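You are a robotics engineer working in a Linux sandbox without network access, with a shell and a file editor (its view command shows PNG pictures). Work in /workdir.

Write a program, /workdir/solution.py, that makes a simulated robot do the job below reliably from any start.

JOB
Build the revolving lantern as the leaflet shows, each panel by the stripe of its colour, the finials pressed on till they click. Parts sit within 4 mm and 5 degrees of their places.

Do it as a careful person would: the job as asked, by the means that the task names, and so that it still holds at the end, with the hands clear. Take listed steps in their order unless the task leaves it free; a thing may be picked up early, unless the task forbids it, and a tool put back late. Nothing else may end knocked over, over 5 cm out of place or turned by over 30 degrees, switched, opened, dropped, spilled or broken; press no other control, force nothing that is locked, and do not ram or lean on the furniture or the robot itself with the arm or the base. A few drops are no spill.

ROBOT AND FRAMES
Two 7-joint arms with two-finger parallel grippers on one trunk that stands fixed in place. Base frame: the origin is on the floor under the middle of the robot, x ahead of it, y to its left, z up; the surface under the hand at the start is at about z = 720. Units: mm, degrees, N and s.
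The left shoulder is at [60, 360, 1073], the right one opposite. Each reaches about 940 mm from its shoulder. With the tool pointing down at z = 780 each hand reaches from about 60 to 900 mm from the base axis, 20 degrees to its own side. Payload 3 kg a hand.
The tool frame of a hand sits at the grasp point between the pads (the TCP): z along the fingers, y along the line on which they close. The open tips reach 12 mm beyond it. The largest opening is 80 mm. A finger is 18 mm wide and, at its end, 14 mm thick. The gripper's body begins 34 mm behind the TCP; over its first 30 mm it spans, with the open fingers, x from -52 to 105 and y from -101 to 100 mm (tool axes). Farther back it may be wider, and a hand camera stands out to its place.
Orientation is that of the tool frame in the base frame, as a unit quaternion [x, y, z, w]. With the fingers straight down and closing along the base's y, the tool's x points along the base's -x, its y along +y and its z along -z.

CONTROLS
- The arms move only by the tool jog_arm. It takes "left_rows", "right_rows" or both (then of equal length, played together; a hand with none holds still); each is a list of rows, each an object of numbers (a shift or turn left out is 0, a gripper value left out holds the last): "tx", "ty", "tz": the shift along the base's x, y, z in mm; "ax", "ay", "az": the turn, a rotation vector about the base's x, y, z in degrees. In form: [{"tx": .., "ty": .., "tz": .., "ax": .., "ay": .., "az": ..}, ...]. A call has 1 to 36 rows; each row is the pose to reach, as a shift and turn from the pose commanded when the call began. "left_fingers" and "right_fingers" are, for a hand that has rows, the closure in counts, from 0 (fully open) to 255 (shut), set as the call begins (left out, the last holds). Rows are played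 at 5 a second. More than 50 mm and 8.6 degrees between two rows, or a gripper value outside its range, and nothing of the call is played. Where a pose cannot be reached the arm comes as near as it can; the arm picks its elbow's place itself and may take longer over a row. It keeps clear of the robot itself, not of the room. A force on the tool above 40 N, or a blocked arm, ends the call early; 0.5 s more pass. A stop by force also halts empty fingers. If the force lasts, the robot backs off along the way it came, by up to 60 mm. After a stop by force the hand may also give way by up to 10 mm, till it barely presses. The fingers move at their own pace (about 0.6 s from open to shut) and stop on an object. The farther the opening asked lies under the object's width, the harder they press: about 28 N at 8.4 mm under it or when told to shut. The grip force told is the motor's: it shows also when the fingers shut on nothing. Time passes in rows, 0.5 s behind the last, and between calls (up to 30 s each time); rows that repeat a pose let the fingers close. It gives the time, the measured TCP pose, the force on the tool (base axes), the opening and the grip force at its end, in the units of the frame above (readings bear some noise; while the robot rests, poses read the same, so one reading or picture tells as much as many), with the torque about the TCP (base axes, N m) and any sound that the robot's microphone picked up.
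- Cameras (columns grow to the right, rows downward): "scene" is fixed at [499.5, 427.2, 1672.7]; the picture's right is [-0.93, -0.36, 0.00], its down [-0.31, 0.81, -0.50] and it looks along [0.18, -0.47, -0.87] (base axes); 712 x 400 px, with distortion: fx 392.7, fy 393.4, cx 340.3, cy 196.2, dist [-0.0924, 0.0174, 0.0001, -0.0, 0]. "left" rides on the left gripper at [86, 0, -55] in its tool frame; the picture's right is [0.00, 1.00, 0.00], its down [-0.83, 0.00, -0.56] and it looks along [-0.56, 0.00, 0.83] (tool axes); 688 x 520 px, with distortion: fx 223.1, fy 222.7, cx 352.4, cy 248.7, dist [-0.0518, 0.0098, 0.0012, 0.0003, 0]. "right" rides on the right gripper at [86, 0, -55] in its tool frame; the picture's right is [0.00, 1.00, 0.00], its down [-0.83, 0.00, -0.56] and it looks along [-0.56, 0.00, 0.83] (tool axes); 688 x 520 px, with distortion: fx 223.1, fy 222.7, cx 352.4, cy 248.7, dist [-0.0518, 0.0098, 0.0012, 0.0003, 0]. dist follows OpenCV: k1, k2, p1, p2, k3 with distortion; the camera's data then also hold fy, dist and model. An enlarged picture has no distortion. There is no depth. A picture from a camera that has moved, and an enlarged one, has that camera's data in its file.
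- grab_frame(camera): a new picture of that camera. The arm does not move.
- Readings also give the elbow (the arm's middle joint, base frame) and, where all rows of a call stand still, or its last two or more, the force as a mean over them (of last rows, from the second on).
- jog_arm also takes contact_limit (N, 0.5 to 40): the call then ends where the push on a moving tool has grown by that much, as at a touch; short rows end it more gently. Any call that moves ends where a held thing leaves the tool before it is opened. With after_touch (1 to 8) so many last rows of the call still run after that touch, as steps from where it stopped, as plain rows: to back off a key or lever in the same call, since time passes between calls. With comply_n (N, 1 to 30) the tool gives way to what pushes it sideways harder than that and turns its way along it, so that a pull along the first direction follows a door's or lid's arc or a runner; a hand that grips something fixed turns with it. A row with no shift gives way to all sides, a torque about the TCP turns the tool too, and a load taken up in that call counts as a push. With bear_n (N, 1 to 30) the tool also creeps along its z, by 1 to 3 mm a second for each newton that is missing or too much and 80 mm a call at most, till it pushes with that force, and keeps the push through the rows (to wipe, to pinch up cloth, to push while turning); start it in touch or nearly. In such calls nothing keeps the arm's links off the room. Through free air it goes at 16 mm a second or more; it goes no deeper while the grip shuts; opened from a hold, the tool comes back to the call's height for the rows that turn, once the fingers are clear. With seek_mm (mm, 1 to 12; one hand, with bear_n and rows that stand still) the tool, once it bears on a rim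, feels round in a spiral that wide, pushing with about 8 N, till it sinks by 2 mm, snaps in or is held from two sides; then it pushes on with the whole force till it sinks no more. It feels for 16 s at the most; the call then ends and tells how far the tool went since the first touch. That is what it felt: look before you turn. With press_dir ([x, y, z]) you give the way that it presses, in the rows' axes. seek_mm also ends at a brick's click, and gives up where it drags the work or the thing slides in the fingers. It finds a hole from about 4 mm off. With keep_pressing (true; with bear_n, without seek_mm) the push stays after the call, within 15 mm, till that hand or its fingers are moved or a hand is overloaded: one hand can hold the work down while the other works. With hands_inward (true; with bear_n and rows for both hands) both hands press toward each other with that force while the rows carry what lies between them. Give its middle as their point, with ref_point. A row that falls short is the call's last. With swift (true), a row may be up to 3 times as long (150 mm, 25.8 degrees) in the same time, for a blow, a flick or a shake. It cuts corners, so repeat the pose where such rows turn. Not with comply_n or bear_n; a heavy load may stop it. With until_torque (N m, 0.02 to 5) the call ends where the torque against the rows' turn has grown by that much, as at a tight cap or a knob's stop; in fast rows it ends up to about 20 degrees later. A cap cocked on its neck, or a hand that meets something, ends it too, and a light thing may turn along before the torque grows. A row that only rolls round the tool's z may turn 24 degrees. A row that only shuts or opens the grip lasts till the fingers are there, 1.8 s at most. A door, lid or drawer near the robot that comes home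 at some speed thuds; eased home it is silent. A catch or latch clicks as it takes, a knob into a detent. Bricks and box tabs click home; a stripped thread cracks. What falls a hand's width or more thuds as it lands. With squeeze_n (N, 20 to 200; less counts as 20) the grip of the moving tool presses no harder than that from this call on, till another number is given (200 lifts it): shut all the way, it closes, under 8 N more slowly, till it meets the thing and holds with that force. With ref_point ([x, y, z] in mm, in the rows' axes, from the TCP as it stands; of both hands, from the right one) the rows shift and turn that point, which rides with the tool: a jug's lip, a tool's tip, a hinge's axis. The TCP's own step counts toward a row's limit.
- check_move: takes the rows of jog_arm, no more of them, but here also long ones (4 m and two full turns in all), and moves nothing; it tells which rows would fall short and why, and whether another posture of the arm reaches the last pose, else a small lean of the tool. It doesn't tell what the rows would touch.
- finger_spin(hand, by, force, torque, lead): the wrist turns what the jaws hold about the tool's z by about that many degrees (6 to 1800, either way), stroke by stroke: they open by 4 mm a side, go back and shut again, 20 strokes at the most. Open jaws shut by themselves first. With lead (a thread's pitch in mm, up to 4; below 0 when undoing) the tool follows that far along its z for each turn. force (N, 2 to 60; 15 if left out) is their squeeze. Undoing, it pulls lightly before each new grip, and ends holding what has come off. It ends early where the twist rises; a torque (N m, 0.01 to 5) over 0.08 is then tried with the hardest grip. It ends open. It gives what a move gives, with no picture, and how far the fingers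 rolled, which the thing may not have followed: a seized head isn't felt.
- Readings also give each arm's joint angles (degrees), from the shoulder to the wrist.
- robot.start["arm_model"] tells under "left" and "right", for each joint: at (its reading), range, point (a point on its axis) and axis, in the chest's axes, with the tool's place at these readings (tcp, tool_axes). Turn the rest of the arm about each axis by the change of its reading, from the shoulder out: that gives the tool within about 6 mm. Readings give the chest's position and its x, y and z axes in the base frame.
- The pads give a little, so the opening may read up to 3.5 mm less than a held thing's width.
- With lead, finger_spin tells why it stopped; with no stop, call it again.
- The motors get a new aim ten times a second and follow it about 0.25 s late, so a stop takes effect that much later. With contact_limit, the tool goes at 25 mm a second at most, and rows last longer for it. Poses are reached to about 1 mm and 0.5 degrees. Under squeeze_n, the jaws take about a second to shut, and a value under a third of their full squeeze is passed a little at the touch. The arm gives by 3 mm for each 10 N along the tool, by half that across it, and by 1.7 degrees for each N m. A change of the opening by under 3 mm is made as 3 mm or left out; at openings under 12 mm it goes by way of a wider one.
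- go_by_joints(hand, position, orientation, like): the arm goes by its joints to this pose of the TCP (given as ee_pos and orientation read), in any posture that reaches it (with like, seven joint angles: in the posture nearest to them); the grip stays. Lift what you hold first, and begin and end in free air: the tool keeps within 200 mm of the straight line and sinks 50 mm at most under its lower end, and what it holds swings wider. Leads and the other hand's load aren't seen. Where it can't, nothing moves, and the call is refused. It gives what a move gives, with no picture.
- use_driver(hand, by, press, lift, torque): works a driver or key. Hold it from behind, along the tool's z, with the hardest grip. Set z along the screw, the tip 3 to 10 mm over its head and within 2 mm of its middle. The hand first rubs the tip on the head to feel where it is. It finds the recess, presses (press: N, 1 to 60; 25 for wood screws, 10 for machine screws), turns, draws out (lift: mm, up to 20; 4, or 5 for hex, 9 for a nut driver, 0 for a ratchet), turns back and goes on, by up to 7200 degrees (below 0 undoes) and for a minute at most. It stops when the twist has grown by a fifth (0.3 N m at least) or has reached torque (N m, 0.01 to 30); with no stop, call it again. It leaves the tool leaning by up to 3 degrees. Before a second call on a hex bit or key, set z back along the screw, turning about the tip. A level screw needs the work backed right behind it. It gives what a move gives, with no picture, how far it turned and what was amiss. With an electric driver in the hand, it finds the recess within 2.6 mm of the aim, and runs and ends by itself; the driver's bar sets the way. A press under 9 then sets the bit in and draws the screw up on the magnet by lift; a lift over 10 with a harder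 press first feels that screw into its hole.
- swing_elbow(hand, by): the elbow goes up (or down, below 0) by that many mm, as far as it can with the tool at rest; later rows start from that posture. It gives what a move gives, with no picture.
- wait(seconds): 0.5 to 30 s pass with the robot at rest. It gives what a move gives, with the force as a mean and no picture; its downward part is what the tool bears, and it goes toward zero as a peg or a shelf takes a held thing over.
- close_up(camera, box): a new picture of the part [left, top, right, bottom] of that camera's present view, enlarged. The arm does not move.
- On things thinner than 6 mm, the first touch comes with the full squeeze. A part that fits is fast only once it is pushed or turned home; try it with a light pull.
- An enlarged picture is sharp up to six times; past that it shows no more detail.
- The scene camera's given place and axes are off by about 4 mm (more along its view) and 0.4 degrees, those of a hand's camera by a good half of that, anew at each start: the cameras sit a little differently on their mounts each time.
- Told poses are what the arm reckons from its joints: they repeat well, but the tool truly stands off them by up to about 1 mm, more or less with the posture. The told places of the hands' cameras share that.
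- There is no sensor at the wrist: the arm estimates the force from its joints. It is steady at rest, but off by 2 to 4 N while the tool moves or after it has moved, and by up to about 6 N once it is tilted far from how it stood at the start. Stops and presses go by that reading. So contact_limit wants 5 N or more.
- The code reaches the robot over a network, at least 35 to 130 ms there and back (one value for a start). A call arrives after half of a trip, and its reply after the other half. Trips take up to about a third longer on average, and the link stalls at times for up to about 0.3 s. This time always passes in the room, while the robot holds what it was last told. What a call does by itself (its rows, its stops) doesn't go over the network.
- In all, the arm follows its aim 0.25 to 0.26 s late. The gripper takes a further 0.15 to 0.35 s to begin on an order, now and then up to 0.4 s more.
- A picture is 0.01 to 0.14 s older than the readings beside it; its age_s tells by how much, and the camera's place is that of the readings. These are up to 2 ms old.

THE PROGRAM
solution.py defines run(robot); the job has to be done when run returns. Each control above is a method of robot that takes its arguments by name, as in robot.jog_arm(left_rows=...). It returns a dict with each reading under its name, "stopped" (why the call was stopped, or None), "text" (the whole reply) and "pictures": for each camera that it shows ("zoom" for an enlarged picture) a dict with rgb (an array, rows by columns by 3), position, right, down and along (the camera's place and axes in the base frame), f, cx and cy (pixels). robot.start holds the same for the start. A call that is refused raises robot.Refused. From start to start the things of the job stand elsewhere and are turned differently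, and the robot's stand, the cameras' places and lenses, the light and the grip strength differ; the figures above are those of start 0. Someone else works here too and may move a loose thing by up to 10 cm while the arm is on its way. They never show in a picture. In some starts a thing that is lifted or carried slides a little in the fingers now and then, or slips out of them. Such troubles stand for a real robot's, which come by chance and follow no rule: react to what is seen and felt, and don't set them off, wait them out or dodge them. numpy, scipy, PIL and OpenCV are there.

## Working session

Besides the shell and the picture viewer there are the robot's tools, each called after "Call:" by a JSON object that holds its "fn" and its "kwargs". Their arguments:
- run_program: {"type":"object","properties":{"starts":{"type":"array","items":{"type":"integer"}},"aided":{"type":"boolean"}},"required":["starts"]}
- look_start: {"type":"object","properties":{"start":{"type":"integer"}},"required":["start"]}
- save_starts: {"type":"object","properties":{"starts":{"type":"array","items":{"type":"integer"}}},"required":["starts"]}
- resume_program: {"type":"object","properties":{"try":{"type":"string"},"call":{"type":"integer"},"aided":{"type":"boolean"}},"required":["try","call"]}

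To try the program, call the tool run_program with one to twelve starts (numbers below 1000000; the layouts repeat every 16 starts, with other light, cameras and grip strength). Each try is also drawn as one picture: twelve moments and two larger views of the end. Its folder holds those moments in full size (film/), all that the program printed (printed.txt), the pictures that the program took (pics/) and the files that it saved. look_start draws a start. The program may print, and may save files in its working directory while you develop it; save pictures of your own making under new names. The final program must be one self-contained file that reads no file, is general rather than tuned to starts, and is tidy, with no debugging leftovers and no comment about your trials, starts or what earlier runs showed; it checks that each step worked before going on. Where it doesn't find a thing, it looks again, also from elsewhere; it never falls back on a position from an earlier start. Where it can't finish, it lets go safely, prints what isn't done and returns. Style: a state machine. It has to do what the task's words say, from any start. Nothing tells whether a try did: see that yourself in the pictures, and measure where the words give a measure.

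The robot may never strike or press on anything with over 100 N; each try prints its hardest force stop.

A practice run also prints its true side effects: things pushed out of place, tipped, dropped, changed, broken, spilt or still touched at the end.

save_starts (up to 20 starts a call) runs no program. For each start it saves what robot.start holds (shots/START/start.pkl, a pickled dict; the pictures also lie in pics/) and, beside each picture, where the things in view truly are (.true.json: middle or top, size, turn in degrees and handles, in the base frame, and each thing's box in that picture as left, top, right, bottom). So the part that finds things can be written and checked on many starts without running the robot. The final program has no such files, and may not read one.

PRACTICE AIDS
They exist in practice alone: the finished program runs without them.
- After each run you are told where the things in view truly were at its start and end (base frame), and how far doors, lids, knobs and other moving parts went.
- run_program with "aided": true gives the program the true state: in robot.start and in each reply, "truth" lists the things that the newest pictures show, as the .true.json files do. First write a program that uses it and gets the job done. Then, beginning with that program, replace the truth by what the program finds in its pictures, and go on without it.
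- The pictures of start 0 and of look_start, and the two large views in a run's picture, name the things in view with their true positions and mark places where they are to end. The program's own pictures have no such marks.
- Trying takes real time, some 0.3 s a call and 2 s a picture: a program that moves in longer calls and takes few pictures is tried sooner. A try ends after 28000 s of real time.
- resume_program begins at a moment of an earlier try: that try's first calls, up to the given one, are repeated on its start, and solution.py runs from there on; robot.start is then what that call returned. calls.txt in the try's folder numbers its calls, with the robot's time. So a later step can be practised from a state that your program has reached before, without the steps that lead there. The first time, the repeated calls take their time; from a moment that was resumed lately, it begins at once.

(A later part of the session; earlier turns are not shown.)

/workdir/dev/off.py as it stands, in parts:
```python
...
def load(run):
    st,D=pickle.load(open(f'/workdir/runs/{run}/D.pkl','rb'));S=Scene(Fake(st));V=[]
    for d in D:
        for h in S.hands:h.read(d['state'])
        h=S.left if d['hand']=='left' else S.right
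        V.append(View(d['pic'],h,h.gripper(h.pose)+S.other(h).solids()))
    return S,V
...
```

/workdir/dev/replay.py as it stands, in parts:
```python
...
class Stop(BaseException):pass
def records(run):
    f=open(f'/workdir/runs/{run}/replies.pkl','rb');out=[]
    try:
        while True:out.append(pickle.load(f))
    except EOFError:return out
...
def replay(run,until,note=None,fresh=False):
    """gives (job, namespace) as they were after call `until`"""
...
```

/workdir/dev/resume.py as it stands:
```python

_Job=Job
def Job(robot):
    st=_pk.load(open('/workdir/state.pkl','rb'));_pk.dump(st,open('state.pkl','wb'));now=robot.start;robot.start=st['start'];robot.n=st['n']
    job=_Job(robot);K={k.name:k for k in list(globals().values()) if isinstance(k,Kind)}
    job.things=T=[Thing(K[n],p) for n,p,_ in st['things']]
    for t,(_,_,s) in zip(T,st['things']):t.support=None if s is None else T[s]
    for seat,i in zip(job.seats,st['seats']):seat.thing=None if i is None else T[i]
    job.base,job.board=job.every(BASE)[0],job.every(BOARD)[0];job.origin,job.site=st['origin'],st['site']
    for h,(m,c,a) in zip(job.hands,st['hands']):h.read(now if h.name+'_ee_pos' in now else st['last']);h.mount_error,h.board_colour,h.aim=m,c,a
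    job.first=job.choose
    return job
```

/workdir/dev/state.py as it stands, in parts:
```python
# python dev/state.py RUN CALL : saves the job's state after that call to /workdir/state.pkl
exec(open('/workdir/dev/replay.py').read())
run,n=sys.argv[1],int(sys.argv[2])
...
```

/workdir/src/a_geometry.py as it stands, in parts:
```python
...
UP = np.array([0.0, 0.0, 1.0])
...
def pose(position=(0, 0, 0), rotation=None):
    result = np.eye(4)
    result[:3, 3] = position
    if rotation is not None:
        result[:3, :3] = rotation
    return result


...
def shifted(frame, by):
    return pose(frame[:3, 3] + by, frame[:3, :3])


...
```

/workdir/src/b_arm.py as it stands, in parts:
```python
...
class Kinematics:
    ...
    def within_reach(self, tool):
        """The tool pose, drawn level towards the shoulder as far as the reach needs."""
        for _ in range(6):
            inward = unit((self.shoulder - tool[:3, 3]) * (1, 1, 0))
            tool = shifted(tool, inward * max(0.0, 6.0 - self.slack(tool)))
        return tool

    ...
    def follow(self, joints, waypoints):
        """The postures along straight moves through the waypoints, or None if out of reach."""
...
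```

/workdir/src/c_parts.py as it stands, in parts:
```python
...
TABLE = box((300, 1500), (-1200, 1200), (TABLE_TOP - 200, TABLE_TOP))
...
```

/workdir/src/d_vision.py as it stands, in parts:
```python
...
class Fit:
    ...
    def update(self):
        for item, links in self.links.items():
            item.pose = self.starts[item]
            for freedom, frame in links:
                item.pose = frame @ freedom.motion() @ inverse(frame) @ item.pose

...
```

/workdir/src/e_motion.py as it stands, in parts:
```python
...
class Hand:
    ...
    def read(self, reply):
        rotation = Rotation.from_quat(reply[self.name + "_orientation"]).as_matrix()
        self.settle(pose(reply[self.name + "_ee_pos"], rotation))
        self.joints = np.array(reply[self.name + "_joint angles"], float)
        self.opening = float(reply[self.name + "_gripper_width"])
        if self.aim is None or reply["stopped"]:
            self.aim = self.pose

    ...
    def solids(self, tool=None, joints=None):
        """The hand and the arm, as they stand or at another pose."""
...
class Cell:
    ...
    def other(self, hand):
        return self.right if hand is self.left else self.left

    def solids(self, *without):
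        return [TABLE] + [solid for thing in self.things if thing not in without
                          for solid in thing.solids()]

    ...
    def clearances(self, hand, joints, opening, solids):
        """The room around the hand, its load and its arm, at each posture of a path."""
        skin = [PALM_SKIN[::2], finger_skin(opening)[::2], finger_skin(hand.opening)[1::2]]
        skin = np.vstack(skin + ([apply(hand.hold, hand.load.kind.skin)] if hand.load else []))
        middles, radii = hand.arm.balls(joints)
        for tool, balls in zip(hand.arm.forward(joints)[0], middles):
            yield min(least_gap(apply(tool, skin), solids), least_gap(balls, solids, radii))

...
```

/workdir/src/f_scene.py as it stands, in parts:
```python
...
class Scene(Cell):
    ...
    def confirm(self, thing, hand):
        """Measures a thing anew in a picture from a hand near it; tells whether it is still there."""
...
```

Call:
{"fn": "run_program", "kwargs": {"starts": [16,17,19,20,21,24]}}

```text
start 16: the program ran to its end; ended at 987 s after 561 calls; force stops 1, the hardest at 40 N; side effects: none; picture: runs/017_start16/film.png
truly, at the start (base frame, mm): lantern post middle [615.0, 270.0, 811.0], turned -90.0 degrees; red lantern panel middle [782.0, -305.0, 791.0], turned -90.0 degrees; lantern post middle [615.0, 220.0, 811.0], turned -90.0 degrees; yellow lantern panel middle [717.0, -305.0, 791.0], turned -90.0 degrees; lantern post middle [615.0, 170.0, 811.0], turned -90.0 degrees; red lantern panel middle [717.0, -442.0, 791.0], turned -90.0 degrees; lantern post middle [615.0, 120.0, 811.0], turned -90.0 degrees; yellow lantern panel middle [782.0, -442.0, 791.0], turned -90.0 degrees; battery tea light middle [841.0, -489.0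, 749.0], turned 145.0 degrees; battery tea light middle [825.0, -193.0, 749.0], turned 1.0 degrees; lantern spindle middle [615.0, 320.0, 791.0], turned -90.0 degrees; carp carousel middle [644.0, -349.0, 766.0], turned -46.0 degrees; lantern crown middle [760.0, 190.0, 744.0], turned -90.0 degrees; gilt finial middle [651.0, -37.0, 741.0], turned -137.0 degrees; gilt finial middle [648.0, -72.0, 741.0], turned 176.0 degrees; gilt finial middle [610.0, -110.0, 744.0], turned -90.0 degrees
truly, at the end (base frame, mm): lantern post middle [702.0, -138.0, 819.0], turned -90.0 degrees; red lantern panel middle [703.0, -80.0, 819.0], turned -90.0 degrees; lantern post middle [702.0, -22.0, 819.0], turned 0.0 degrees; yellow lantern panel middle [760.0, -138.0, 819.0], turned 180.0 degrees; lantern post middle [818.0, -138.0, 819.0], turned 178.0 degrees; red lantern panel middle [817.0, -81.0, 819.0], turned -90.0 degrees; lantern post middle [818.0, -22.0, 819.0], turned -179.0 degrees; yellow lantern panel middle [760.0, -23.0, 819.0], turned 0.0 degrees; battery tea light middle [760.0, -111.0, 771.0], turned 29.0 degrees; battery tea light middle [759.0, -49.0, 771.0], turned 83.0 degrees; lantern spindle middle [760.0, -80.0, 798.0], turned -85.0 degrees; carp carousel middle [759.0, -80.0, 838.0], turned -26.0 degrees; lantern crown middle [760.0, 190.0, 744.0], turned -90.0 degrees; gilt finial middle [578.0, -170.0, 744.0], turned 158.0 degrees; gilt finial middle [577.0, 30.0, 744.0], turned 179.0 degrees; gilt finial middle [610.0, -110.0, 744.0], turned -90.0 degrees
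Trouble: the fingers met something on the way to a crown.
Trouble: the fingers met something on the way to a crown.
Trouble: the fingers met something on the way to a crown.
Trouble: the fingers met something on the way to a crown.
Trouble: the fingers met something on the way to a crown.
Trouble: the fingers met something on the way to a crown.
Trouble: the fingers met something on the way to a crown.
Not in place: crown, finial, finial, finial, finial.

start 17: the program ran to its end; ended at 134 s after 73 calls; force stops 0; side effects: none; picture: runs/017_start17/film.png
truly, at the start (base frame, mm): lantern post middle [665.0, 220.0, 811.0], turned -90.0 degrees; red lantern panel middle [832.0, -355.0, 791.0], turned -90.0 degrees; lantern post middle [665.0, 170.0, 811.0], turned -90.0 degrees; yellow lantern panel middle [767.0, -355.0, 791.0], turned -90.0 degrees; lantern post middle [665.0, 120.0, 811.0], turned -90.0 degrees; red lantern panel middle [767.0, -492.0, 791.0], turned -90.0 degrees; lantern post middle [665.0, 70.0, 811.0], turned -90.0 degrees; yellow lantern panel middle [832.0, -492.0, 791.0], turned -90.0 degrees; battery tea light middle [814.0, -265.0, 749.0], turned 46.0 degrees; battery tea light middle [595.0, -443.0, 743.0], turned 162.0 degrees; lantern spindle middle [665.0, 270.0, 791.0], turned -90.0 degrees; carp carousel middle [614.0, -295.0, 766.0], turned -5.0 degrees; lantern crown middle [810.0, 140.0, 744.0], turned -90.0 degrees; gilt finial middle [660.0, -40.0, 744.0], turned -90.0 degrees; gilt finial middle [665.0, -117.0, 741.0], turned 85.0 degrees; gilt finial middle [660.0, -160.0, 744.0], turned -90.0 degrees
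truly, at the end (base frame, mm): lantern post middle [665.0, 220.0, 811.0], turned -90.0 degrees; red lantern panel middle [832.0, -355.0, 791.0], turned -90.0 degrees; lantern post middle [665.0, 170.0, 811.0], turned -90.0 degrees; yellow lantern panel middle [767.0, -355.0, 791.0], turned -90.0 degrees; lantern post middle [665.0, 120.0, 811.0], turned -90.0 degrees; red lantern panel middle [767.0, -492.0, 791.0], turned -90.0 degrees; lantern post middle [665.0, 70.0, 811.0], turned -90.0 degrees; yellow lantern panel middle [832.0, -492.0, 791.0], turned -90.0 degrees; battery tea light middle [814.0, -265.0, 749.0], turned 46.0 degrees; battery tea light middle [595.0, -443.0, 743.0], turned 162.0 degrees; lantern spindle middle [665.0, 270.0, 791.0], turned -90.0 degrees; carp carousel middle [614.0, -295.0, 766.0], turned -5.0 degrees; lantern crown middle [810.0, 140.0, 744.0], turned -90.0 degrees; gilt finial middle [660.0, -40.0, 744.0], turned -90.0 degrees; gilt finial middle [665.0, -117.0, 741.0], turned 85.0 degrees; gilt finial middle [663.0, -159.0, 744.0], turned -90.0 degrees
Trouble: the right hand finds no way to [627.  10. 791.].
Trouble: the right hand finds no way to [627.  10. 791.].
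Trouble: the right hand finds no way to [627.  10. 791.].
Trouble: the right hand finds no way to [627.  10. 791.].
Trouble: the right hand finds no way to [627.  10. 791.].
Trouble: the right hand finds no way to [627.  10. 791.].
Trouble: the right hand finds no way to [627.  10. 791.].
Not in place: tea light, tea light, spindle, carousel, post, post, post, post, red panel, yellow panel, yellow panel, red panel, crown, finial, finial, finial, finial.

start 19: the program ran to its end; ended at 232 s after 50 calls; force stops 0; side effects: none; picture: runs/017_start19/film.png
truly, at the start (base frame, mm): lantern post middle [665.0, 270.0, 811.0], turned -90.0 degrees; red lantern panel middle [832.0, -305.0, 791.0], turned -90.0 degrees; lantern post middle [665.0, 220.0, 811.0], turned -90.0 degrees; yellow lantern panel middle [767.0, -305.0, 791.0], turned -90.0 degrees; lantern post middle [665.0, 170.0, 811.0], turned -90.0 degrees; red lantern panel middle [767.0, -442.0, 791.0], turned -90.0 degrees; lantern post middle [665.0, 120.0, 811.0], turned -90.0 degrees; yellow lantern panel middle [832.0, -442.0, 791.0], turned -90.0 degrees; battery tea light middle [886.0, -260.0, 749.0], turned 8.0 degrees; battery tea light middle [915.0, -482.0, 749.0], turned -155.0 degrees; lantern spindle middle [665.0, 320.0, 791.0], turned -90.0 degrees; carp carousel middle [635.0, -457.0, 766.0], turned -55.0 degrees; lantern crown middle [810.0, 190.0, 744.0], turned -90.0 degrees; gilt finial middle [696.0, 24.0, 741.0], turned 133.0 degrees; gilt finial middle [690.0, -31.0, 741.0], turned -167.0 degrees; gilt finial middle [681.0, -120.0, 741.0], turned -166.0 degrees
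truly, at the end (base frame, mm): lantern post middle [665.0, 270.0, 811.0], turned -90.0 degrees; red lantern panel middle [832.0, -305.0, 791.0], turned -90.0 degrees; lantern post middle [665.0, 220.0, 811.0], turned -90.0 degrees; yellow lantern panel middle [767.0, -305.0, 791.0], turned -90.0 degrees; lantern post middle [665.0, 170.0, 811.0], turned -90.0 degrees; red lantern panel middle [767.0, -442.0, 791.0], turned -90.0 degrees; lantern post middle [665.0, 120.0, 811.0], turned -90.0 degrees; yellow lantern panel middle [832.0, -442.0, 791.0], turned -90.0 degrees; battery tea light middle [886.0, -260.0, 749.0], turned 8.0 degrees; battery tea light middle [915.0, -482.0, 749.0], turned -155.0 degrees; lantern spindle middle [665.0, 320.0, 791.0], turned -90.0 degrees; carp carousel middle [635.0, -457.0, 766.0], turned -56.0 degrees; lantern crown middle [810.0, 190.0, 744.0], turned -90.0 degrees; gilt finial middle [696.0, 24.0, 741.0], turned 133.0 degrees; gilt finial middle [690.0, -31.0, 741.0], turned -167.0 degrees; gilt finial middle [628.0, 51.0, 744.0], turned -161.0 degrees
Trouble: the left hand finds no way to [688. -28. 788.].
Trouble: the left hand finds no way to [688. -28. 788.].
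Trouble: the left hand finds no way to [688. -28. 788.].
Trouble: the left hand finds no way to [688. -28. 788.].
Trouble: the left hand finds no way to [688. -28. 788.].
Trouble: the left hand finds no way to [688. -28. 788.].
Trouble: the left hand finds no way to [688. -28. 788.].
Not in place: tea light, tea light, spindle, carousel, post, post, post, post, red panel, yellow panel, yellow panel, red panel, crown, finial, finial, finial, finial.

start 20: the program ran to its end; ended at 368 s after 153 calls; force stops 0; side effects: none; picture: runs/017_start20/film.png
truly, at the start (base frame, mm): lantern post middle [615.0, 170.0, 811.0], turned -90.0 degrees; red lantern panel middle [782.0, -405.0, 791.0], turned -90.0 degrees; lantern post middle [615.0, 120.0, 811.0], turned -90.0 degrees; yellow lantern panel middle [717.0, -405.0, 791.0], turned -90.0 degrees; lantern post middle [615.0, 70.0, 811.0], turned -90.0 degrees; red lantern panel middle [717.0, -542.0, 791.0], turned -90.0 degrees; lantern post middle [615.0, 20.0, 811.0], turned -90.0 degrees; yellow lantern panel middle [782.0, -542.0, 791.0], turned -90.0 degrees; battery tea light middle [832.0, -421.0, 749.0], turned 36.0 degrees; battery tea light middle [696.0, -626.0, 737.0], turned 173.0 degrees; lantern spindle middle [615.0, 220.0, 791.0], turned -90.0 degrees; carp carousel middle [627.0, -342.0, 766.0], turned -83.0 degrees; lantern crown middle [760.0, 90.0, 744.0], turned -90.0 degrees; gilt finial middle [610.0, -90.0, 744.0], turned -90.0 degrees; gilt finial middle [610.0, -150.0, 744.0], turned -90.0 degrees; gilt finial middle [640.0, -192.0, 741.0], turned 117.0 degrees
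truly, at the end (base frame, mm): lantern post middle [615.0, 170.0, 811.0], turned -90.0 degrees; red lantern panel middle [868.0, -420.0, 749.0], turned -92.0 degrees; lantern post middle [615.0, 120.0, 811.0], turned -90.0 degrees; yellow lantern panel middle [717.0, -405.0, 791.0], turned -90.0 degrees; lantern post middle [615.0, 70.0, 811.0], turned -90.0 degrees; red lantern panel middle [717.0, -542.0, 791.0], turned -90.0 degrees; lantern post middle [615.0, 20.0, 811.0], turned -90.0 degrees; yellow lantern panel middle [782.0, -542.0, 791.0], turned -90.0 degrees; battery tea light middle [833.0, -421.0, 749.0], turned 36.0 degrees; battery tea light middle [760.0, -150.0, 771.0], turned 93.0 degrees; lantern spindle middle [615.0, 220.0, 791.0], turned -90.0 degrees; carp carousel middle [627.0, -342.0, 766.0], turned -83.0 degrees; lantern crown middle [760.0, 90.0, 744.0], turned -90.0 degrees; gilt finial middle [610.0, -90.0, 744.0], turned -90.0 degrees; gilt finial middle [610.0, -150.0, 744.0], turned -90.0 degrees; gilt finial middle [578.0, -50.0, 744.0], turned -168.0 degrees
Trouble: the right hand finds no way to [ 707. -329.  881.].
Trouble: the right hand finds no way to [ 707. -329.  881.].
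Trouble: the right hand finds no way to [ 707. -329.  881.].
Trouble: the right hand finds no way to [ 707. -329.  881.].
Trouble: the right hand finds no way to [ 707. -329.  881.].
Trouble: the right hand finds no way to [ 707. -329.  881.].
Trouble: the right hand finds no way to [ 707. -329.  881.].
Not in place: tea light, spindle, carousel, post, post, post, post, red panel, yellow panel, yellow panel, red panel, crown, finial, finial, finial, finial.

start 21: the program ran to its end; ended at 3613 s after 1045 calls; force stops 0; side effects: none; picture: runs/017_start21/film.png
truly, at the start (base frame, mm): lantern post middle [665.0, 170.0, 811.0], turned -90.0 degrees; red lantern panel middle [832.0, -405.0, 791.0], turned -90.0 degrees; lantern post middle [665.0, 120.0, 811.0], turned -90.0 degrees; yellow lantern panel middle [767.0, -405.0, 791.0], turned -90.0 degrees; lantern post middle [665.0, 70.0, 811.0], turned -90.0 degrees; red lantern panel middle [767.0, -542.0, 791.0], turned -90.0 degrees; lantern post middle [665.0, 20.0, 811.0], turned -90.0 degrees; yellow lantern panel middle [832.0, -542.0, 791.0], turned -90.0 degrees; battery tea light middle [588.0, -459.0, 737.0], turned 42.0 degrees; battery tea light middle [899.0, -432.0, 749.0], turned 109.0 degrees; lantern spindle middle [665.0, 220.0, 791.0], turned -90.0 degrees; carp carousel middle [700.0, -565.0, 766.0], turned 77.0 degrees; lantern crown middle [810.0, 90.0, 744.0], turned -90.0 degrees; gilt finial middle [673.0, -137.0, 741.0], turned -117.0 degrees; gilt finial middle [686.0, -196.0, 741.0], turned -146.0 degrees; gilt finial middle [699.0, -226.0, 741.0], turned 102.0 degrees
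truly, at the end (base frame, mm): lantern post middle [665.0, 170.0, 811.0], turned -90.0 degrees; red lantern panel middle [832.0, -405.0, 791.0], turned -90.0 degrees; lantern post middle [665.0, 120.0, 811.0], turned -90.0 degrees; yellow lantern panel middle [767.0, -405.0, 791.0], turned -90.0 degrees; lantern post middle [665.0, 70.0, 811.0], turned -90.0 degrees; red lantern panel middle [767.0, -542.0, 791.0], turned -90.0 degrees; lantern post middle [665.0, 20.0, 811.0], turned -90.0 degrees; yellow lantern panel middle [832.0, -542.0, 791.0], turned -90.0 degrees; battery tea light middle [588.0, -459.0, 737.0], turned 42.0 degrees; battery tea light middle [899.0, -432.0, 749.0], turned 109.0 degrees; lantern spindle middle [665.0, 220.0, 791.0], turned -90.0 degrees; carp carousel middle [700.0, -565.0, 766.0], turned 77.0 degrees; lantern crown middle [810.0, 90.0, 744.0], turned -90.0 degrees; gilt finial middle [627.0, -121.0, 744.0], turned -171.0 degrees; gilt finial middle [628.0, -50.0, 744.0], turned 140.0 degrees; gilt finial middle [627.0, -340.0, 744.0], turned 106.0 degrees
Not in place: tea light, tea light, spindle, carousel, post, post, post, post, red panel, yellow panel, yellow panel, red panel, crown, finial, finial, finial, finial.

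start 24: the program ran to its end; ended at 472 s after 236 calls; force stops 2, the hardest at 40 N; side effects: none; picture: runs/017_start24/film.png
truly, at the start (base frame, mm): lantern post middle [665.0, 320.0, 811.0], turned -90.0 degrees; red lantern panel middle [832.0, -255.0, 791.0], turned -90.0 degrees; lantern post middle [665.0, 270.0, 811.0], turned -90.0 degrees; yellow lantern panel middle [767.0, -255.0, 791.0], turned -90.0 degrees; lantern post middle [665.0, 220.0, 811.0], turned -90.0 degrees; red lantern panel middle [767.0, -392.0, 791.0], turned -90.0 degrees; lantern post middle [665.0, 170.0, 811.0], turned -90.0 degrees; yellow lantern panel middle [832.0, -392.0, 791.0], turned -90.0 degrees; battery tea light middle [893.0, -170.0, 749.0], turned 147.0 degrees; battery tea light middle [592.0, -330.0, 737.0], turned -40.0 degrees; lantern spindle middle [665.0, 370.0, 791.0], turned -90.0 degrees; carp carousel middle [692.0, -198.0, 766.0], turned 61.0 degrees; lantern crown middle [810.0, 240.0, 744.0], turned -90.0 degrees; gilt finial middle [687.0, 43.0, 741.0], turned 126.0 degrees; gilt finial middle [660.0, -18.0, 741.0], turned 165.0 degrees; gilt finial middle [660.0, -60.0, 744.0], turned -90.0 degrees
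truly, at the end (base frame, mm): lantern post middle [665.0, 320.0, 811.0], turned -90.0 degrees; red lantern panel middle [826.0, -258.0, 791.0], turned -90.0 degrees; lantern post middle [665.0, 270.0, 811.0], turned -90.0 degrees; yellow lantern panel middle [767.0, -255.0, 791.0], turned -90.0 degrees; lantern post middle [665.0, 220.0, 811.0], turned -90.0 degrees; red lantern panel middle [767.0, -392.0, 791.0], turned -90.0 degrees; lantern post middle [665.0, 170.0, 811.0], turned -90.0 degrees; yellow lantern panel middle [832.0, -392.0, 791.0], turned -90.0 degrees; battery tea light middle [893.0, -170.0, 749.0], turned 147.0 degrees; battery tea light middle [758.0, -1.0, 771.0], turned -13.0 degrees; lantern spindle middle [665.0, 370.0, 791.0], turned -90.0 degrees; carp carousel middle [692.0, -198.0, 766.0], turned 61.0 degrees; lantern crown middle [810.0, 240.0, 744.0], turned -90.0 degrees; gilt finial middle [630.0, -404.0, 744.0], turned -62.0 degrees; gilt finial middle [627.0, 97.0, 744.0], turned -166.0 degrees; gilt finial middle [632.0, -252.0, 744.0], turned -138.0 degrees
Trouble: a base has slipped out of the fingers.
Trouble: a base has slipped out of the fingers.
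Trouble: the fingers didn't close on a base.
Trouble: the fingers didn't close on a base.
Trouble: the right hand finds no way to [ 758. -178.  881.].
Trouble: the right hand finds no way to [ 758. -178.  881.].
Trouble: the right hand finds no way to [ 758. -178.  881.].
Trouble: the right hand finds no way to [ 758. -178.  881.].
Trouble: the right hand finds no way to [ 758. -178.  881.].
Trouble: the right hand finds no way to [ 758. -178.  881.].
Trouble: the right hand finds no way to [ 758. -178.  881.].
Not in place: tea light, spindle, carousel, post, post, post, post, red panel, yellow panel, yellow panel, red panel, crown, finial, finial, finial, finial.
```

```bash
cd /workdir && python dev/sum.py 017 | awk '!s[substr($0,index($0,$2),60)]++' | cut -c1-150 | head -70; sort -k3 -n /tmp/mem.log | tail -1
```

```text
== 017_start16 end t=987 real=1620 cpu=206
   #26 task finial [-112.8 7.2 8.5] tilt 88 left c15.3 to [-170. 70.1 9.2] tilt 87
     #37 aside finial [-176.8 69.4 9.4] tilt 87 q 0.36 off [ 5.7 -1.3 -0.2]
  #59 task finial [-109.4 43.2 8.9] tilt 88 left c7.5 to [-171.6 36.4 9.2] tilt 87
     #71 aside finial [-179.7 33.5 9.2] tilt 87 q 0.40 off [ 2.7 3.5 -0.4]
  #116 task tea light [ 65.6 -113.5 15.8] tilt 1 right c4.9 to [ 0. 31. 22.] tilt 0
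     #147 gauge q 0.40 fq 0.67 own [ 0.2 0.4 -3.5 2.3 3.4 -0.4] whole [0.2 0.1 0.1 0.1]
     #150 gauge q 0.41 fq 0.67 own [-1.6 0. 2.4 -1.8 -3.4 0.3] whole [ 0. -0.2 0.1 -0. ]
  #187 task spindle [-144.7 399.6 58.6] tilt 0 left c1.6 to [ 0.4 -0.1 7.2] tilt 0
     #208 lower left [0.5 0.1 4.3]
  #342 task red panel [ -42.5 -362.3 59.1] tilt 2 right c6.4 to [56.9 -0.5 28.4] tilt 0
     #368 inspect off 4.69 turned 2.28 at [55.3 0.7 29.6]
  #371 task yellow panel [ -42.9 -224.8 59. ] tilt 2 right c2.1 to [ 0.6 58.3 27.9] tilt 0
     #373 confirm quality 0.27 moved [-2.6 0.2 -0.1]
  #434 task red panel [ 23.2 -225.7 59.2] tilt 1 right c2.2 to [-58.3 0.2 27.2] tilt 0
     #436 confirm quality 0.31 moved [-0.2 -0.1 -1.1]
  #471 task crown [ 0.1 270.2 11.4] tilt 0 left c1.1 to [ 0.2 -0. 147.5] tilt 0
      #475 jog_arm stopped=stopped in row 7 (left hand): the force on the tool passed its limit a heard=None
     #475 PRINT Trouble: the fingers met something on the way to a crown.
  #485 task crown [ 0.2 268.7 6.3] tilt 2 left c3.3 to [ 0.2 -0. 147.5] tilt 0
     #488 confirm quality 0.44 moved [ 2. -0.4 -0.1]
  #499 task crown [ 0.8 269. 7.5] tilt 2 left c3.0 to [ 0.2 -0. 147.5] tilt 0
  #513 task crown [ 0.8 269. 7.4] tilt 1 left c3.2 to [ 0.2 -0. 147.5] tilt 0
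  #527 task crown [ 0.4 269.4 8.3] tilt 1 left c2.7 to [ 0.2 -0. 147.5] tilt 0
     #530 confirm quality 0.71 moved [-0.3 -0.3 3.5]
  #541 task crown [ 0.6 269.1 7.9] tilt 1 left c2.7 to [ 0.2 -0. 147.5] tilt 0
  #555 task crown [ 0.2 268.9 6.7] tilt 2 left c3.3 to [ 0.2 -0. 147.5] tilt 0
     #558 confirm quality 0.44 moved [ 2.2 -0.3 -0.3]
     #561 PRINT Not in place: crown, finial, finial, finial, finial.
   tasks 27 snaps 0 max off 4.7 turned 3.1 min q 0.40
== 017_start17 end t=134 real=191 cpu=27
  #26 task finial [-149.6 -29.5 12.2] tilt 0 right c2.1 to [-182.3 140.4 1. ] tilt 0
     #34 PRINT Trouble: the right hand finds no way to [627. 10. 791.].
  #44 task finial [-149. -29.5 13.4] tilt 0 right c2.1 to [-182.3 140.4 1. ] tilt 0
  #60 task finial [-150.2 -89.9 12. ] tilt 0 right c2.1 to [-182.3 140.4 1. ] tilt 0
     #73 PRINT Not in place: tea light, tea light, spindle, carousel, post, post, post, post, red panel, yellow panel, yellow panel, red panel, crown,
== 017_start19 end t=232 real=419 cpu=170
   #37 task finial [-120.7 49. 8.4] tilt 87 left c14.4 to [-182.7 -159.9 2.1] tilt 8
     #39 PRINT Trouble: the left hand finds no way to [688. -28. 788.].
== 017_start20 end t=368 real=620 cpu=124
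  #50 task tea light [ -64.3 -446.8 4.2] tilt 0 right c5.0 to [-0. 30.6 22.5] tilt 1
     #60 gauge q 0.42 fq 0.62 own [-0.7 -0.7 -0.2 0.2 0.2 0.3] whole [-1.1 -1.1 -0.5 0.3]
     #74 unblock
   #74 task red panel [ 21.7 -226.2 58.7] tilt 2 right c5.2 to [ -21.2 -186.3 0.7] tilt 12
     #81 PRINT Trouble: the right hand finds no way to [ 707. -329. 881.].
     #92 aside red panel [ 23. -221.2 59.6] tilt 0 q 0.07 off [3.3 4.9 0.9]
   #102 task red panel [ 23.8 -227.2 58.6] tilt 4 right c5.2 to [ -21.2 -186.3 0.7] tilt 12
     #120 aside red panel [ 18.5 -228.4 59.6] tilt 0 q 0.07 off [-1.5 -1.1 0.9]
   #139 task red panel [ 25. -231.5 57.8] tilt 3 right c5.2 to [ -21.2 -186.3 0.7] tilt 12
     #153 PRINT Not in place: tea light, spindle, carousel, post, post, post, post, red panel, yellow panel, yellow panel, red panel, crown, finial, f
   tasks 6 snaps 0 max off 0.7 turned 0.9 min q 0.42
== 017_start21 end t=3613 real=6173 cpu=2195
   #40 task finial [-111.3 -45.7 8.9] tilt 88 right c20.4 to [-182.3 -159.6 3.6] tilt 19
   #51 task finial [-137.6 43.6 8.3] tilt 88 right c20.5 to [-182.1 60.4 3.6] tilt 19
  #902 task finial [-72.7 139. 9. ] tilt 87 right c11.1 to [-61.2 134.1 9.2] tilt 87
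     #913 aside finial [-74.3 137.3 9.8] tilt 87 q 0.23 off [-2.4 -3.1 0.3]
  #1032 task finial [-72.2 139. 9.6] tilt 87 right c11.1 to [-61.2 134.1 9.2] tilt 87
     #1043 push way [0. 0. 0.] yaw 0.00
== 017_start24 end t=472 real=693 cpu=100
   #49 task finial [-139.1 -78. 8.8] tilt 86 right c18.7 to [-180.5 -161. 3.7] tilt 19
   #72 task base [ 0.1 0. 14. ] tilt 0 right c2.2 to [-58. 0. 0.] tilt 0
      #77 jog_arm stopped=stopped in row 6 (right hand): the force on the tool passed its limit heard=None
     #77 PRINT Trouble: a base has slipped out of the fingers.
   #93 task base [-11. 1.8 14.5] tilt 0 right c1.7 to [-58. 0. 0.] tilt 0
      #98 jog_arm stopped=stopped in row 5 (right hand): the held thing left the tool; the comma heard=None
   #114 task base [-21.5 1.2 14.5] tilt 0 right c1.7 to [-58. 0. 0.] tilt 0
     #119 PRINT Trouble: the fingers didn't close on a base.
   #124 task base [-25.2 0.4 14.3] tilt 0 right c1.7 to [-58. 0. 0.] tilt 0
      #128 jog_arm stopped=stopped in row 1 (right hand): the force on the tool passed its limit heard=None
   #134 task base [-28.1 -0.3 14.1] tilt 0 right c1.8 to [-58. 0. 0.] tilt 0
Mem:            3984         838        3035          13         331        3145
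```

```bash
cd /workdir && cat > dev/why.py <<'E'
# why no route: python dev/why.py RUN CALL
exec(open('/workdir/dev/replay.py').read())
run,n=sys.argv[1],int(sys.argv[2])
class Halt(BaseException):pass
def note(self,what,*a,**k):
    if what=='state' and k['name']=='recover' and self.robot.n>=n:raise Stop()
job,G=replay(run,10**6,note);globals().update({k:v for k,v in G.items() if k!='print'})
hand=job.task.hand;st=job.task.place if hand.load else job.task.pick;target,posture=st.above,st.posture
print('at',hand.pose[:3,3],hand.joints,'to',target[:3,3],target[:3,2]*10,target[:3,0]*10,posture,'load',hand.load and hand.load.kind.name)
named=[(t.kind.name,t.solids()) for t in job.things if t is not hand.load]+[('table',[TABLE]),('other',job.other(hand).solids())]
def worst(j):return min((round(next(job.clearances(hand,j[None],hand.opening if hand.load else st.opening,s)),1),nm) for nm,s in named)
print('ends',worst(hand.joints),worst(posture))
for h in (860,980,1100):
    p=[hand.arm.follow(j,[hand.arm.within_reach(shifted(t,max(0,h-t[2,3])*UP))]) for t,j in((hand.pose,hand.joints),(target,posture))]
    print(h,[None if x is None else [worst(j) for j in x[1::2]] for x in p])
    if all(x is not None for x in p):print('  mid',min(worst(j) for j in np.linspace(p[0][-1],p[1][-1],20)))
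E
python dev/why.py 017_start17 34 & python dev/why.py 017_start20 81; wait; python dev/why.py 017_start19 39
```

```text
at [ 419.9 -470.1 1120.1] [ -9.6 -32.7  -6.4 142.9  -3.7  69.6 -13.9] to [627.2  10.2 790.6] [  0.   0. -10.] [-8.7 -5.   0. ] [31.8 44.6  1.5 95.7 -1.7 39.7  4.1] load finial
ends (40.0, 'base') (12.5, 'post')
860 [[(40.0, 'base')], [(12.5, 'post'), (21.0, 'post')]]
  mid (21.0, 'post')
980 [[(40.0, 'base')], [(12.5, 'post'), (28.9, 'post'), (40.0, 'base'), (40.0, 'base')]]
  mid (40.0, 'base')
1100 [[(40.0, 'base')], [(12.5, 'post'), (31.5, 'post'), (40.0, 'base'), (40.0, 'base'), (40.0, 'base'), (40.0, 'base')]]
  mid (40.0, 'base')
at [ 419.8 -470.1 1119.7] [ 22.1 -39.3 -32.6 142.1 -21.   73.6   1.9] to [ 707.1 -328.6  880.8] [ 2.1 -0.  -9.8] [ -0. -10.  -0.] [  3.2  27.1  -0.4 114.9  -1.   26.  -86.1] load red panel
ends (40.0, 'base') (-1.2, 'yellow panel')
860 [[(40.0, 'base')], [(-1.2, 'yellow panel')]]
  mid (-1.4, 'yellow panel')
980 [[(40.0, 'base')], [(-1.3, 'yellow panel'), (8.5, 'yellow panel')]]
  mid (23.0, 'yellow panel')
1100 [[(40.0, 'base')], [(-0.3, 'yellow panel'), (10.2, 'yellow panel'), (40.0, 'base'), (40.0, 'base')]]
  mid (40.0, 'base')
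at [ 420.4  470.2 1119.6] [  4.6 -34.2 -18.5 142.6 -11.   70.6  -6.9] to [688.  -27.9 787.7] [ 0.5 -3.6 -9.3] [-1.2  9.2 -3.7] [ 21.9  51.4   9.8  88.5  20.5  29.7 -72.5] load None
ends (40.0, 'base') (11.6, 'post')
860 [[(40.0, 'base')], [(11.5, 'post'), (18.2, 'post')]]
  mid (4.8, 'post')
980 [[(40.0, 'base')], [(11.5, 'post'), (21.6, 'post'), (40.0, 'base'), (40.0, 'base')]]
  mid (40.0, 'base')
1100 [[(40.0, 'base')], [(11.5, 'post'), (22.4, 'post'), (40.0, 'base'), (40.0, 'base'), (40.0, 'base'), (40.0, 'base')]]
  mid (40.0, 'base')
```

```bash
cd /workdir && python - <<'E'
exec(open('dev/replay.py').read())
def show(run,ids):
    r=records(run)
    for i in ids:
        nm,k,rep=r[i]
        if nm!='jog_arm':continue
        h='right' if 'right_rows' in k else 'left'
        print(i,len(k[h+'_rows']),[round(k[h+'_rows'][-1][a],1) for a in('tx','ty','tz')],k.get('contact_limit'),rep[h+'_ee_pos'],rep[h+'_ft_force'],rep[h+'_gripper_width'],rep[h+'_gripper_force'],(rep['stopped'] or '')[:230])
show('017_start24',[73,75,76,77,96,97,98,118,119,127,128]);show('017_start16',[473,475,489,503])
E
sed -n '/task base/,$p' runs/017_start24/log.txt | grep -v 'find\|confirm\|recover' | sed -n '13,22p' | cut -c1-130; grep -A2 'task crown' runs/017_start16/log.txt | head -3 | cut -c1-170; ls runs/017_start24/ov | head -20 | tr '\n' ' '
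```

```text
73 22 [181.9, 376.2, 17.5] None [811.9, -31.2, 808.0] [0.6, 1.9, 0.9] 43.7 0.2 
75 7 [-0.7, 0.0, -39.7] 8.0 [811.9, -31.6, 768.6] [1.6, 0.7, 2.5] 43.7 0.0 
76 1 [0.0, 0.0, 0.0] None [811.9, -30.4, 772.0] [0.7, 1.2, 5.8] 24.4 31.1 
77 16 [-57.5, -0.2, 0.0] 25 [799.6, -32.6, 774.3] [0.9, 1.8, -0.7] 0.0 25.0 stopped in row 6 (right hand): the force on the tool passed its limit at 40 N (the readings are from after the stop); the commanded pose is now the measured one
96 7 [-1.0, -0.9, -40.3] 8.0 [799.9, -30.7, 768.8] [1.3, 2.6, 0.8] 43.7 0.2 
97 1 [0.0, 0.0, 0.0] None [800.4, -29.8, 771.8] [2.6, 2.7, 4.2] 24.4 31.4 
98 13 [-46.0, -0.9, 0.0] 25 [783.8, -31.8, 774.6] [0.3, 1.2, 0.2] 0.0 23.8 stopped in row 5 (right hand): the held thing left the tool; the commanded pose is now the measured one
118 1 [0.0, 0.0, 0.0] None [790.2, -31.3, 774.5] [-2.2, -0.5, 8.7] 0.0 21.3 
119 1 [0.0, 0.0, 0.0] None [790.2, -31.8, 774.0] [0.9, 1.4, -0.2] 42.9 0.1 
127 7 [0.2, -0.0, -40.0] 8.0 [787.0, -31.1, 769.1] [-0.2, 2.2, 0.6] 42.9 0.1 
128 1 [0.0, 0.0, 0.0] None [788.6, -30.7, 774.6] [-1.2, 1.7, -0.4] 0.0 22.0 stopped in row 1 (right hand): the force on the tool passed its limit at 40 N (the readings are from after the stop); the commanded pose is now the measured one
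473 23 [241.8, 332.5, -142.1] None [760.3, 251.1, 789.0] [-0.7, 0.9, 0.3] 41.7 0.1 
475 7 [-0.4, -1.6, -39.3] 8.0 [758.9, 249.5, 753.6] [-0.2, 1.3, 1.2] 41.7 0.1 stopped in row 7 (left hand): the force on the tool passed its limit at 40 N (the readings are from after the stop); the commanded pose is now the measured one
489 7 [1.7, -1.5, -40.8] 8.0 [762.5, 129.9, 754.0] [-1.2, 2.8, 1.6] 41.8 0.0 stopped in row 7 (left hand): the force on the tool changed by as much as was asked; the commanded pose now lies on the row's line, as far along as the tool got
503 7 [-0.3, -1.4, -39.8] 8.0 [760.6, 129.2, 753.2] [0.9, 1.3, 0.9] 41.8 0.1 stopped in row 7 (left hand): the force on the tool changed by as much as was asked; the commanded pose now lies on the row's line, as far along as the tool got
   #128 jog_arm stopped=stopped in row 1 (right hand): the force on the tool passed its limit  heard=None
#128 grip width 0.00 off [1.9 0.6 5.9]
#129 PRINT Trouble: the fingers didn't close on a base.
#134 task base [-28.1  -0.3  14.1] tilt 0 right c1.8 to [-58.   0.   0.] tilt 0 z [ 1.7 -0.  -9.8] [ 1.7 -0.  -9.9] t=251 real=334
#138 grip width 28.10 off [-0.8  0.5 -0.9]
#145 task tea light [-216.  -300.5    5.4] tilt 0 right c1.7 to [-52.9  29.8  22.4] tilt 0 z [ 1.7  0.  -9.9] [ 1.5  0.9 -9.8] t=2
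#149 grip width 32.90 off [ 0.1  0.5 -0.1]
#154 gauge q 0.62 fq 0.74 own [ 0.9 -0.8 -0.7 -0.7 -0.3  0.2] whole [ 0.8 -0.6  0.3  0.1]
#157 gauge q 0.61 fq 0.73 own [ 0.2 -0.1 -0.2  0.3 -0.3 -0. ] whole [-0.2  0.1  0.4  0. ]
#160 lined off [-0.1  0.   0.8] turn [-0.   0.5  0. ]
#471 task crown [  0.1 270.2  11.4] tilt 0 left c1.1 to [  0.2  -0.  147.5] tilt 0 z [ 1.7 -0.  -9.9] [ 1.8  0.  -9.8] t=838 real=1459 cpu=198
#474 confirm quality 0.74 moved [-0.4 -1.4  0.5]
   #475 jog_arm stopped=stopped in row 7 (left hand): the force on the tool passed its limit a heard=None
029_confirm.jpg 038_aside.jpg 040_confirm.jpg 049_aside.jpg 052_confirm.jpg 061_aside.jpg 063_confirm.jpg 072_aside.jpg 074_confirm.jpg 095_confirm.jpg 116_confirm.jpg 126_confirm.jpg 136_confirm.jpg 147_confirm.jpg 154_gauge.jpg 157_gauge.jpg 163_gauge.jpg 168_gauge.jpg 170_confirm.jpg 185_aside.jpg 
```

```bash
cd /workdir && python - <<'E'
import cv2,numpy as np,glob
f=sorted(glob.glob('runs/017_start16/ov/*confirm.jpg'))
a=[cv2.imread(x) for x in f if x.split('/')[-1][:3] in('474','373','436')]
cv2.imwrite('m0.jpg',cv2.resize(np.hstack(a),None,fx=.6,fy=.6,interpolation=cv2.INTER_AREA))
E
```

```text
(no output)
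```

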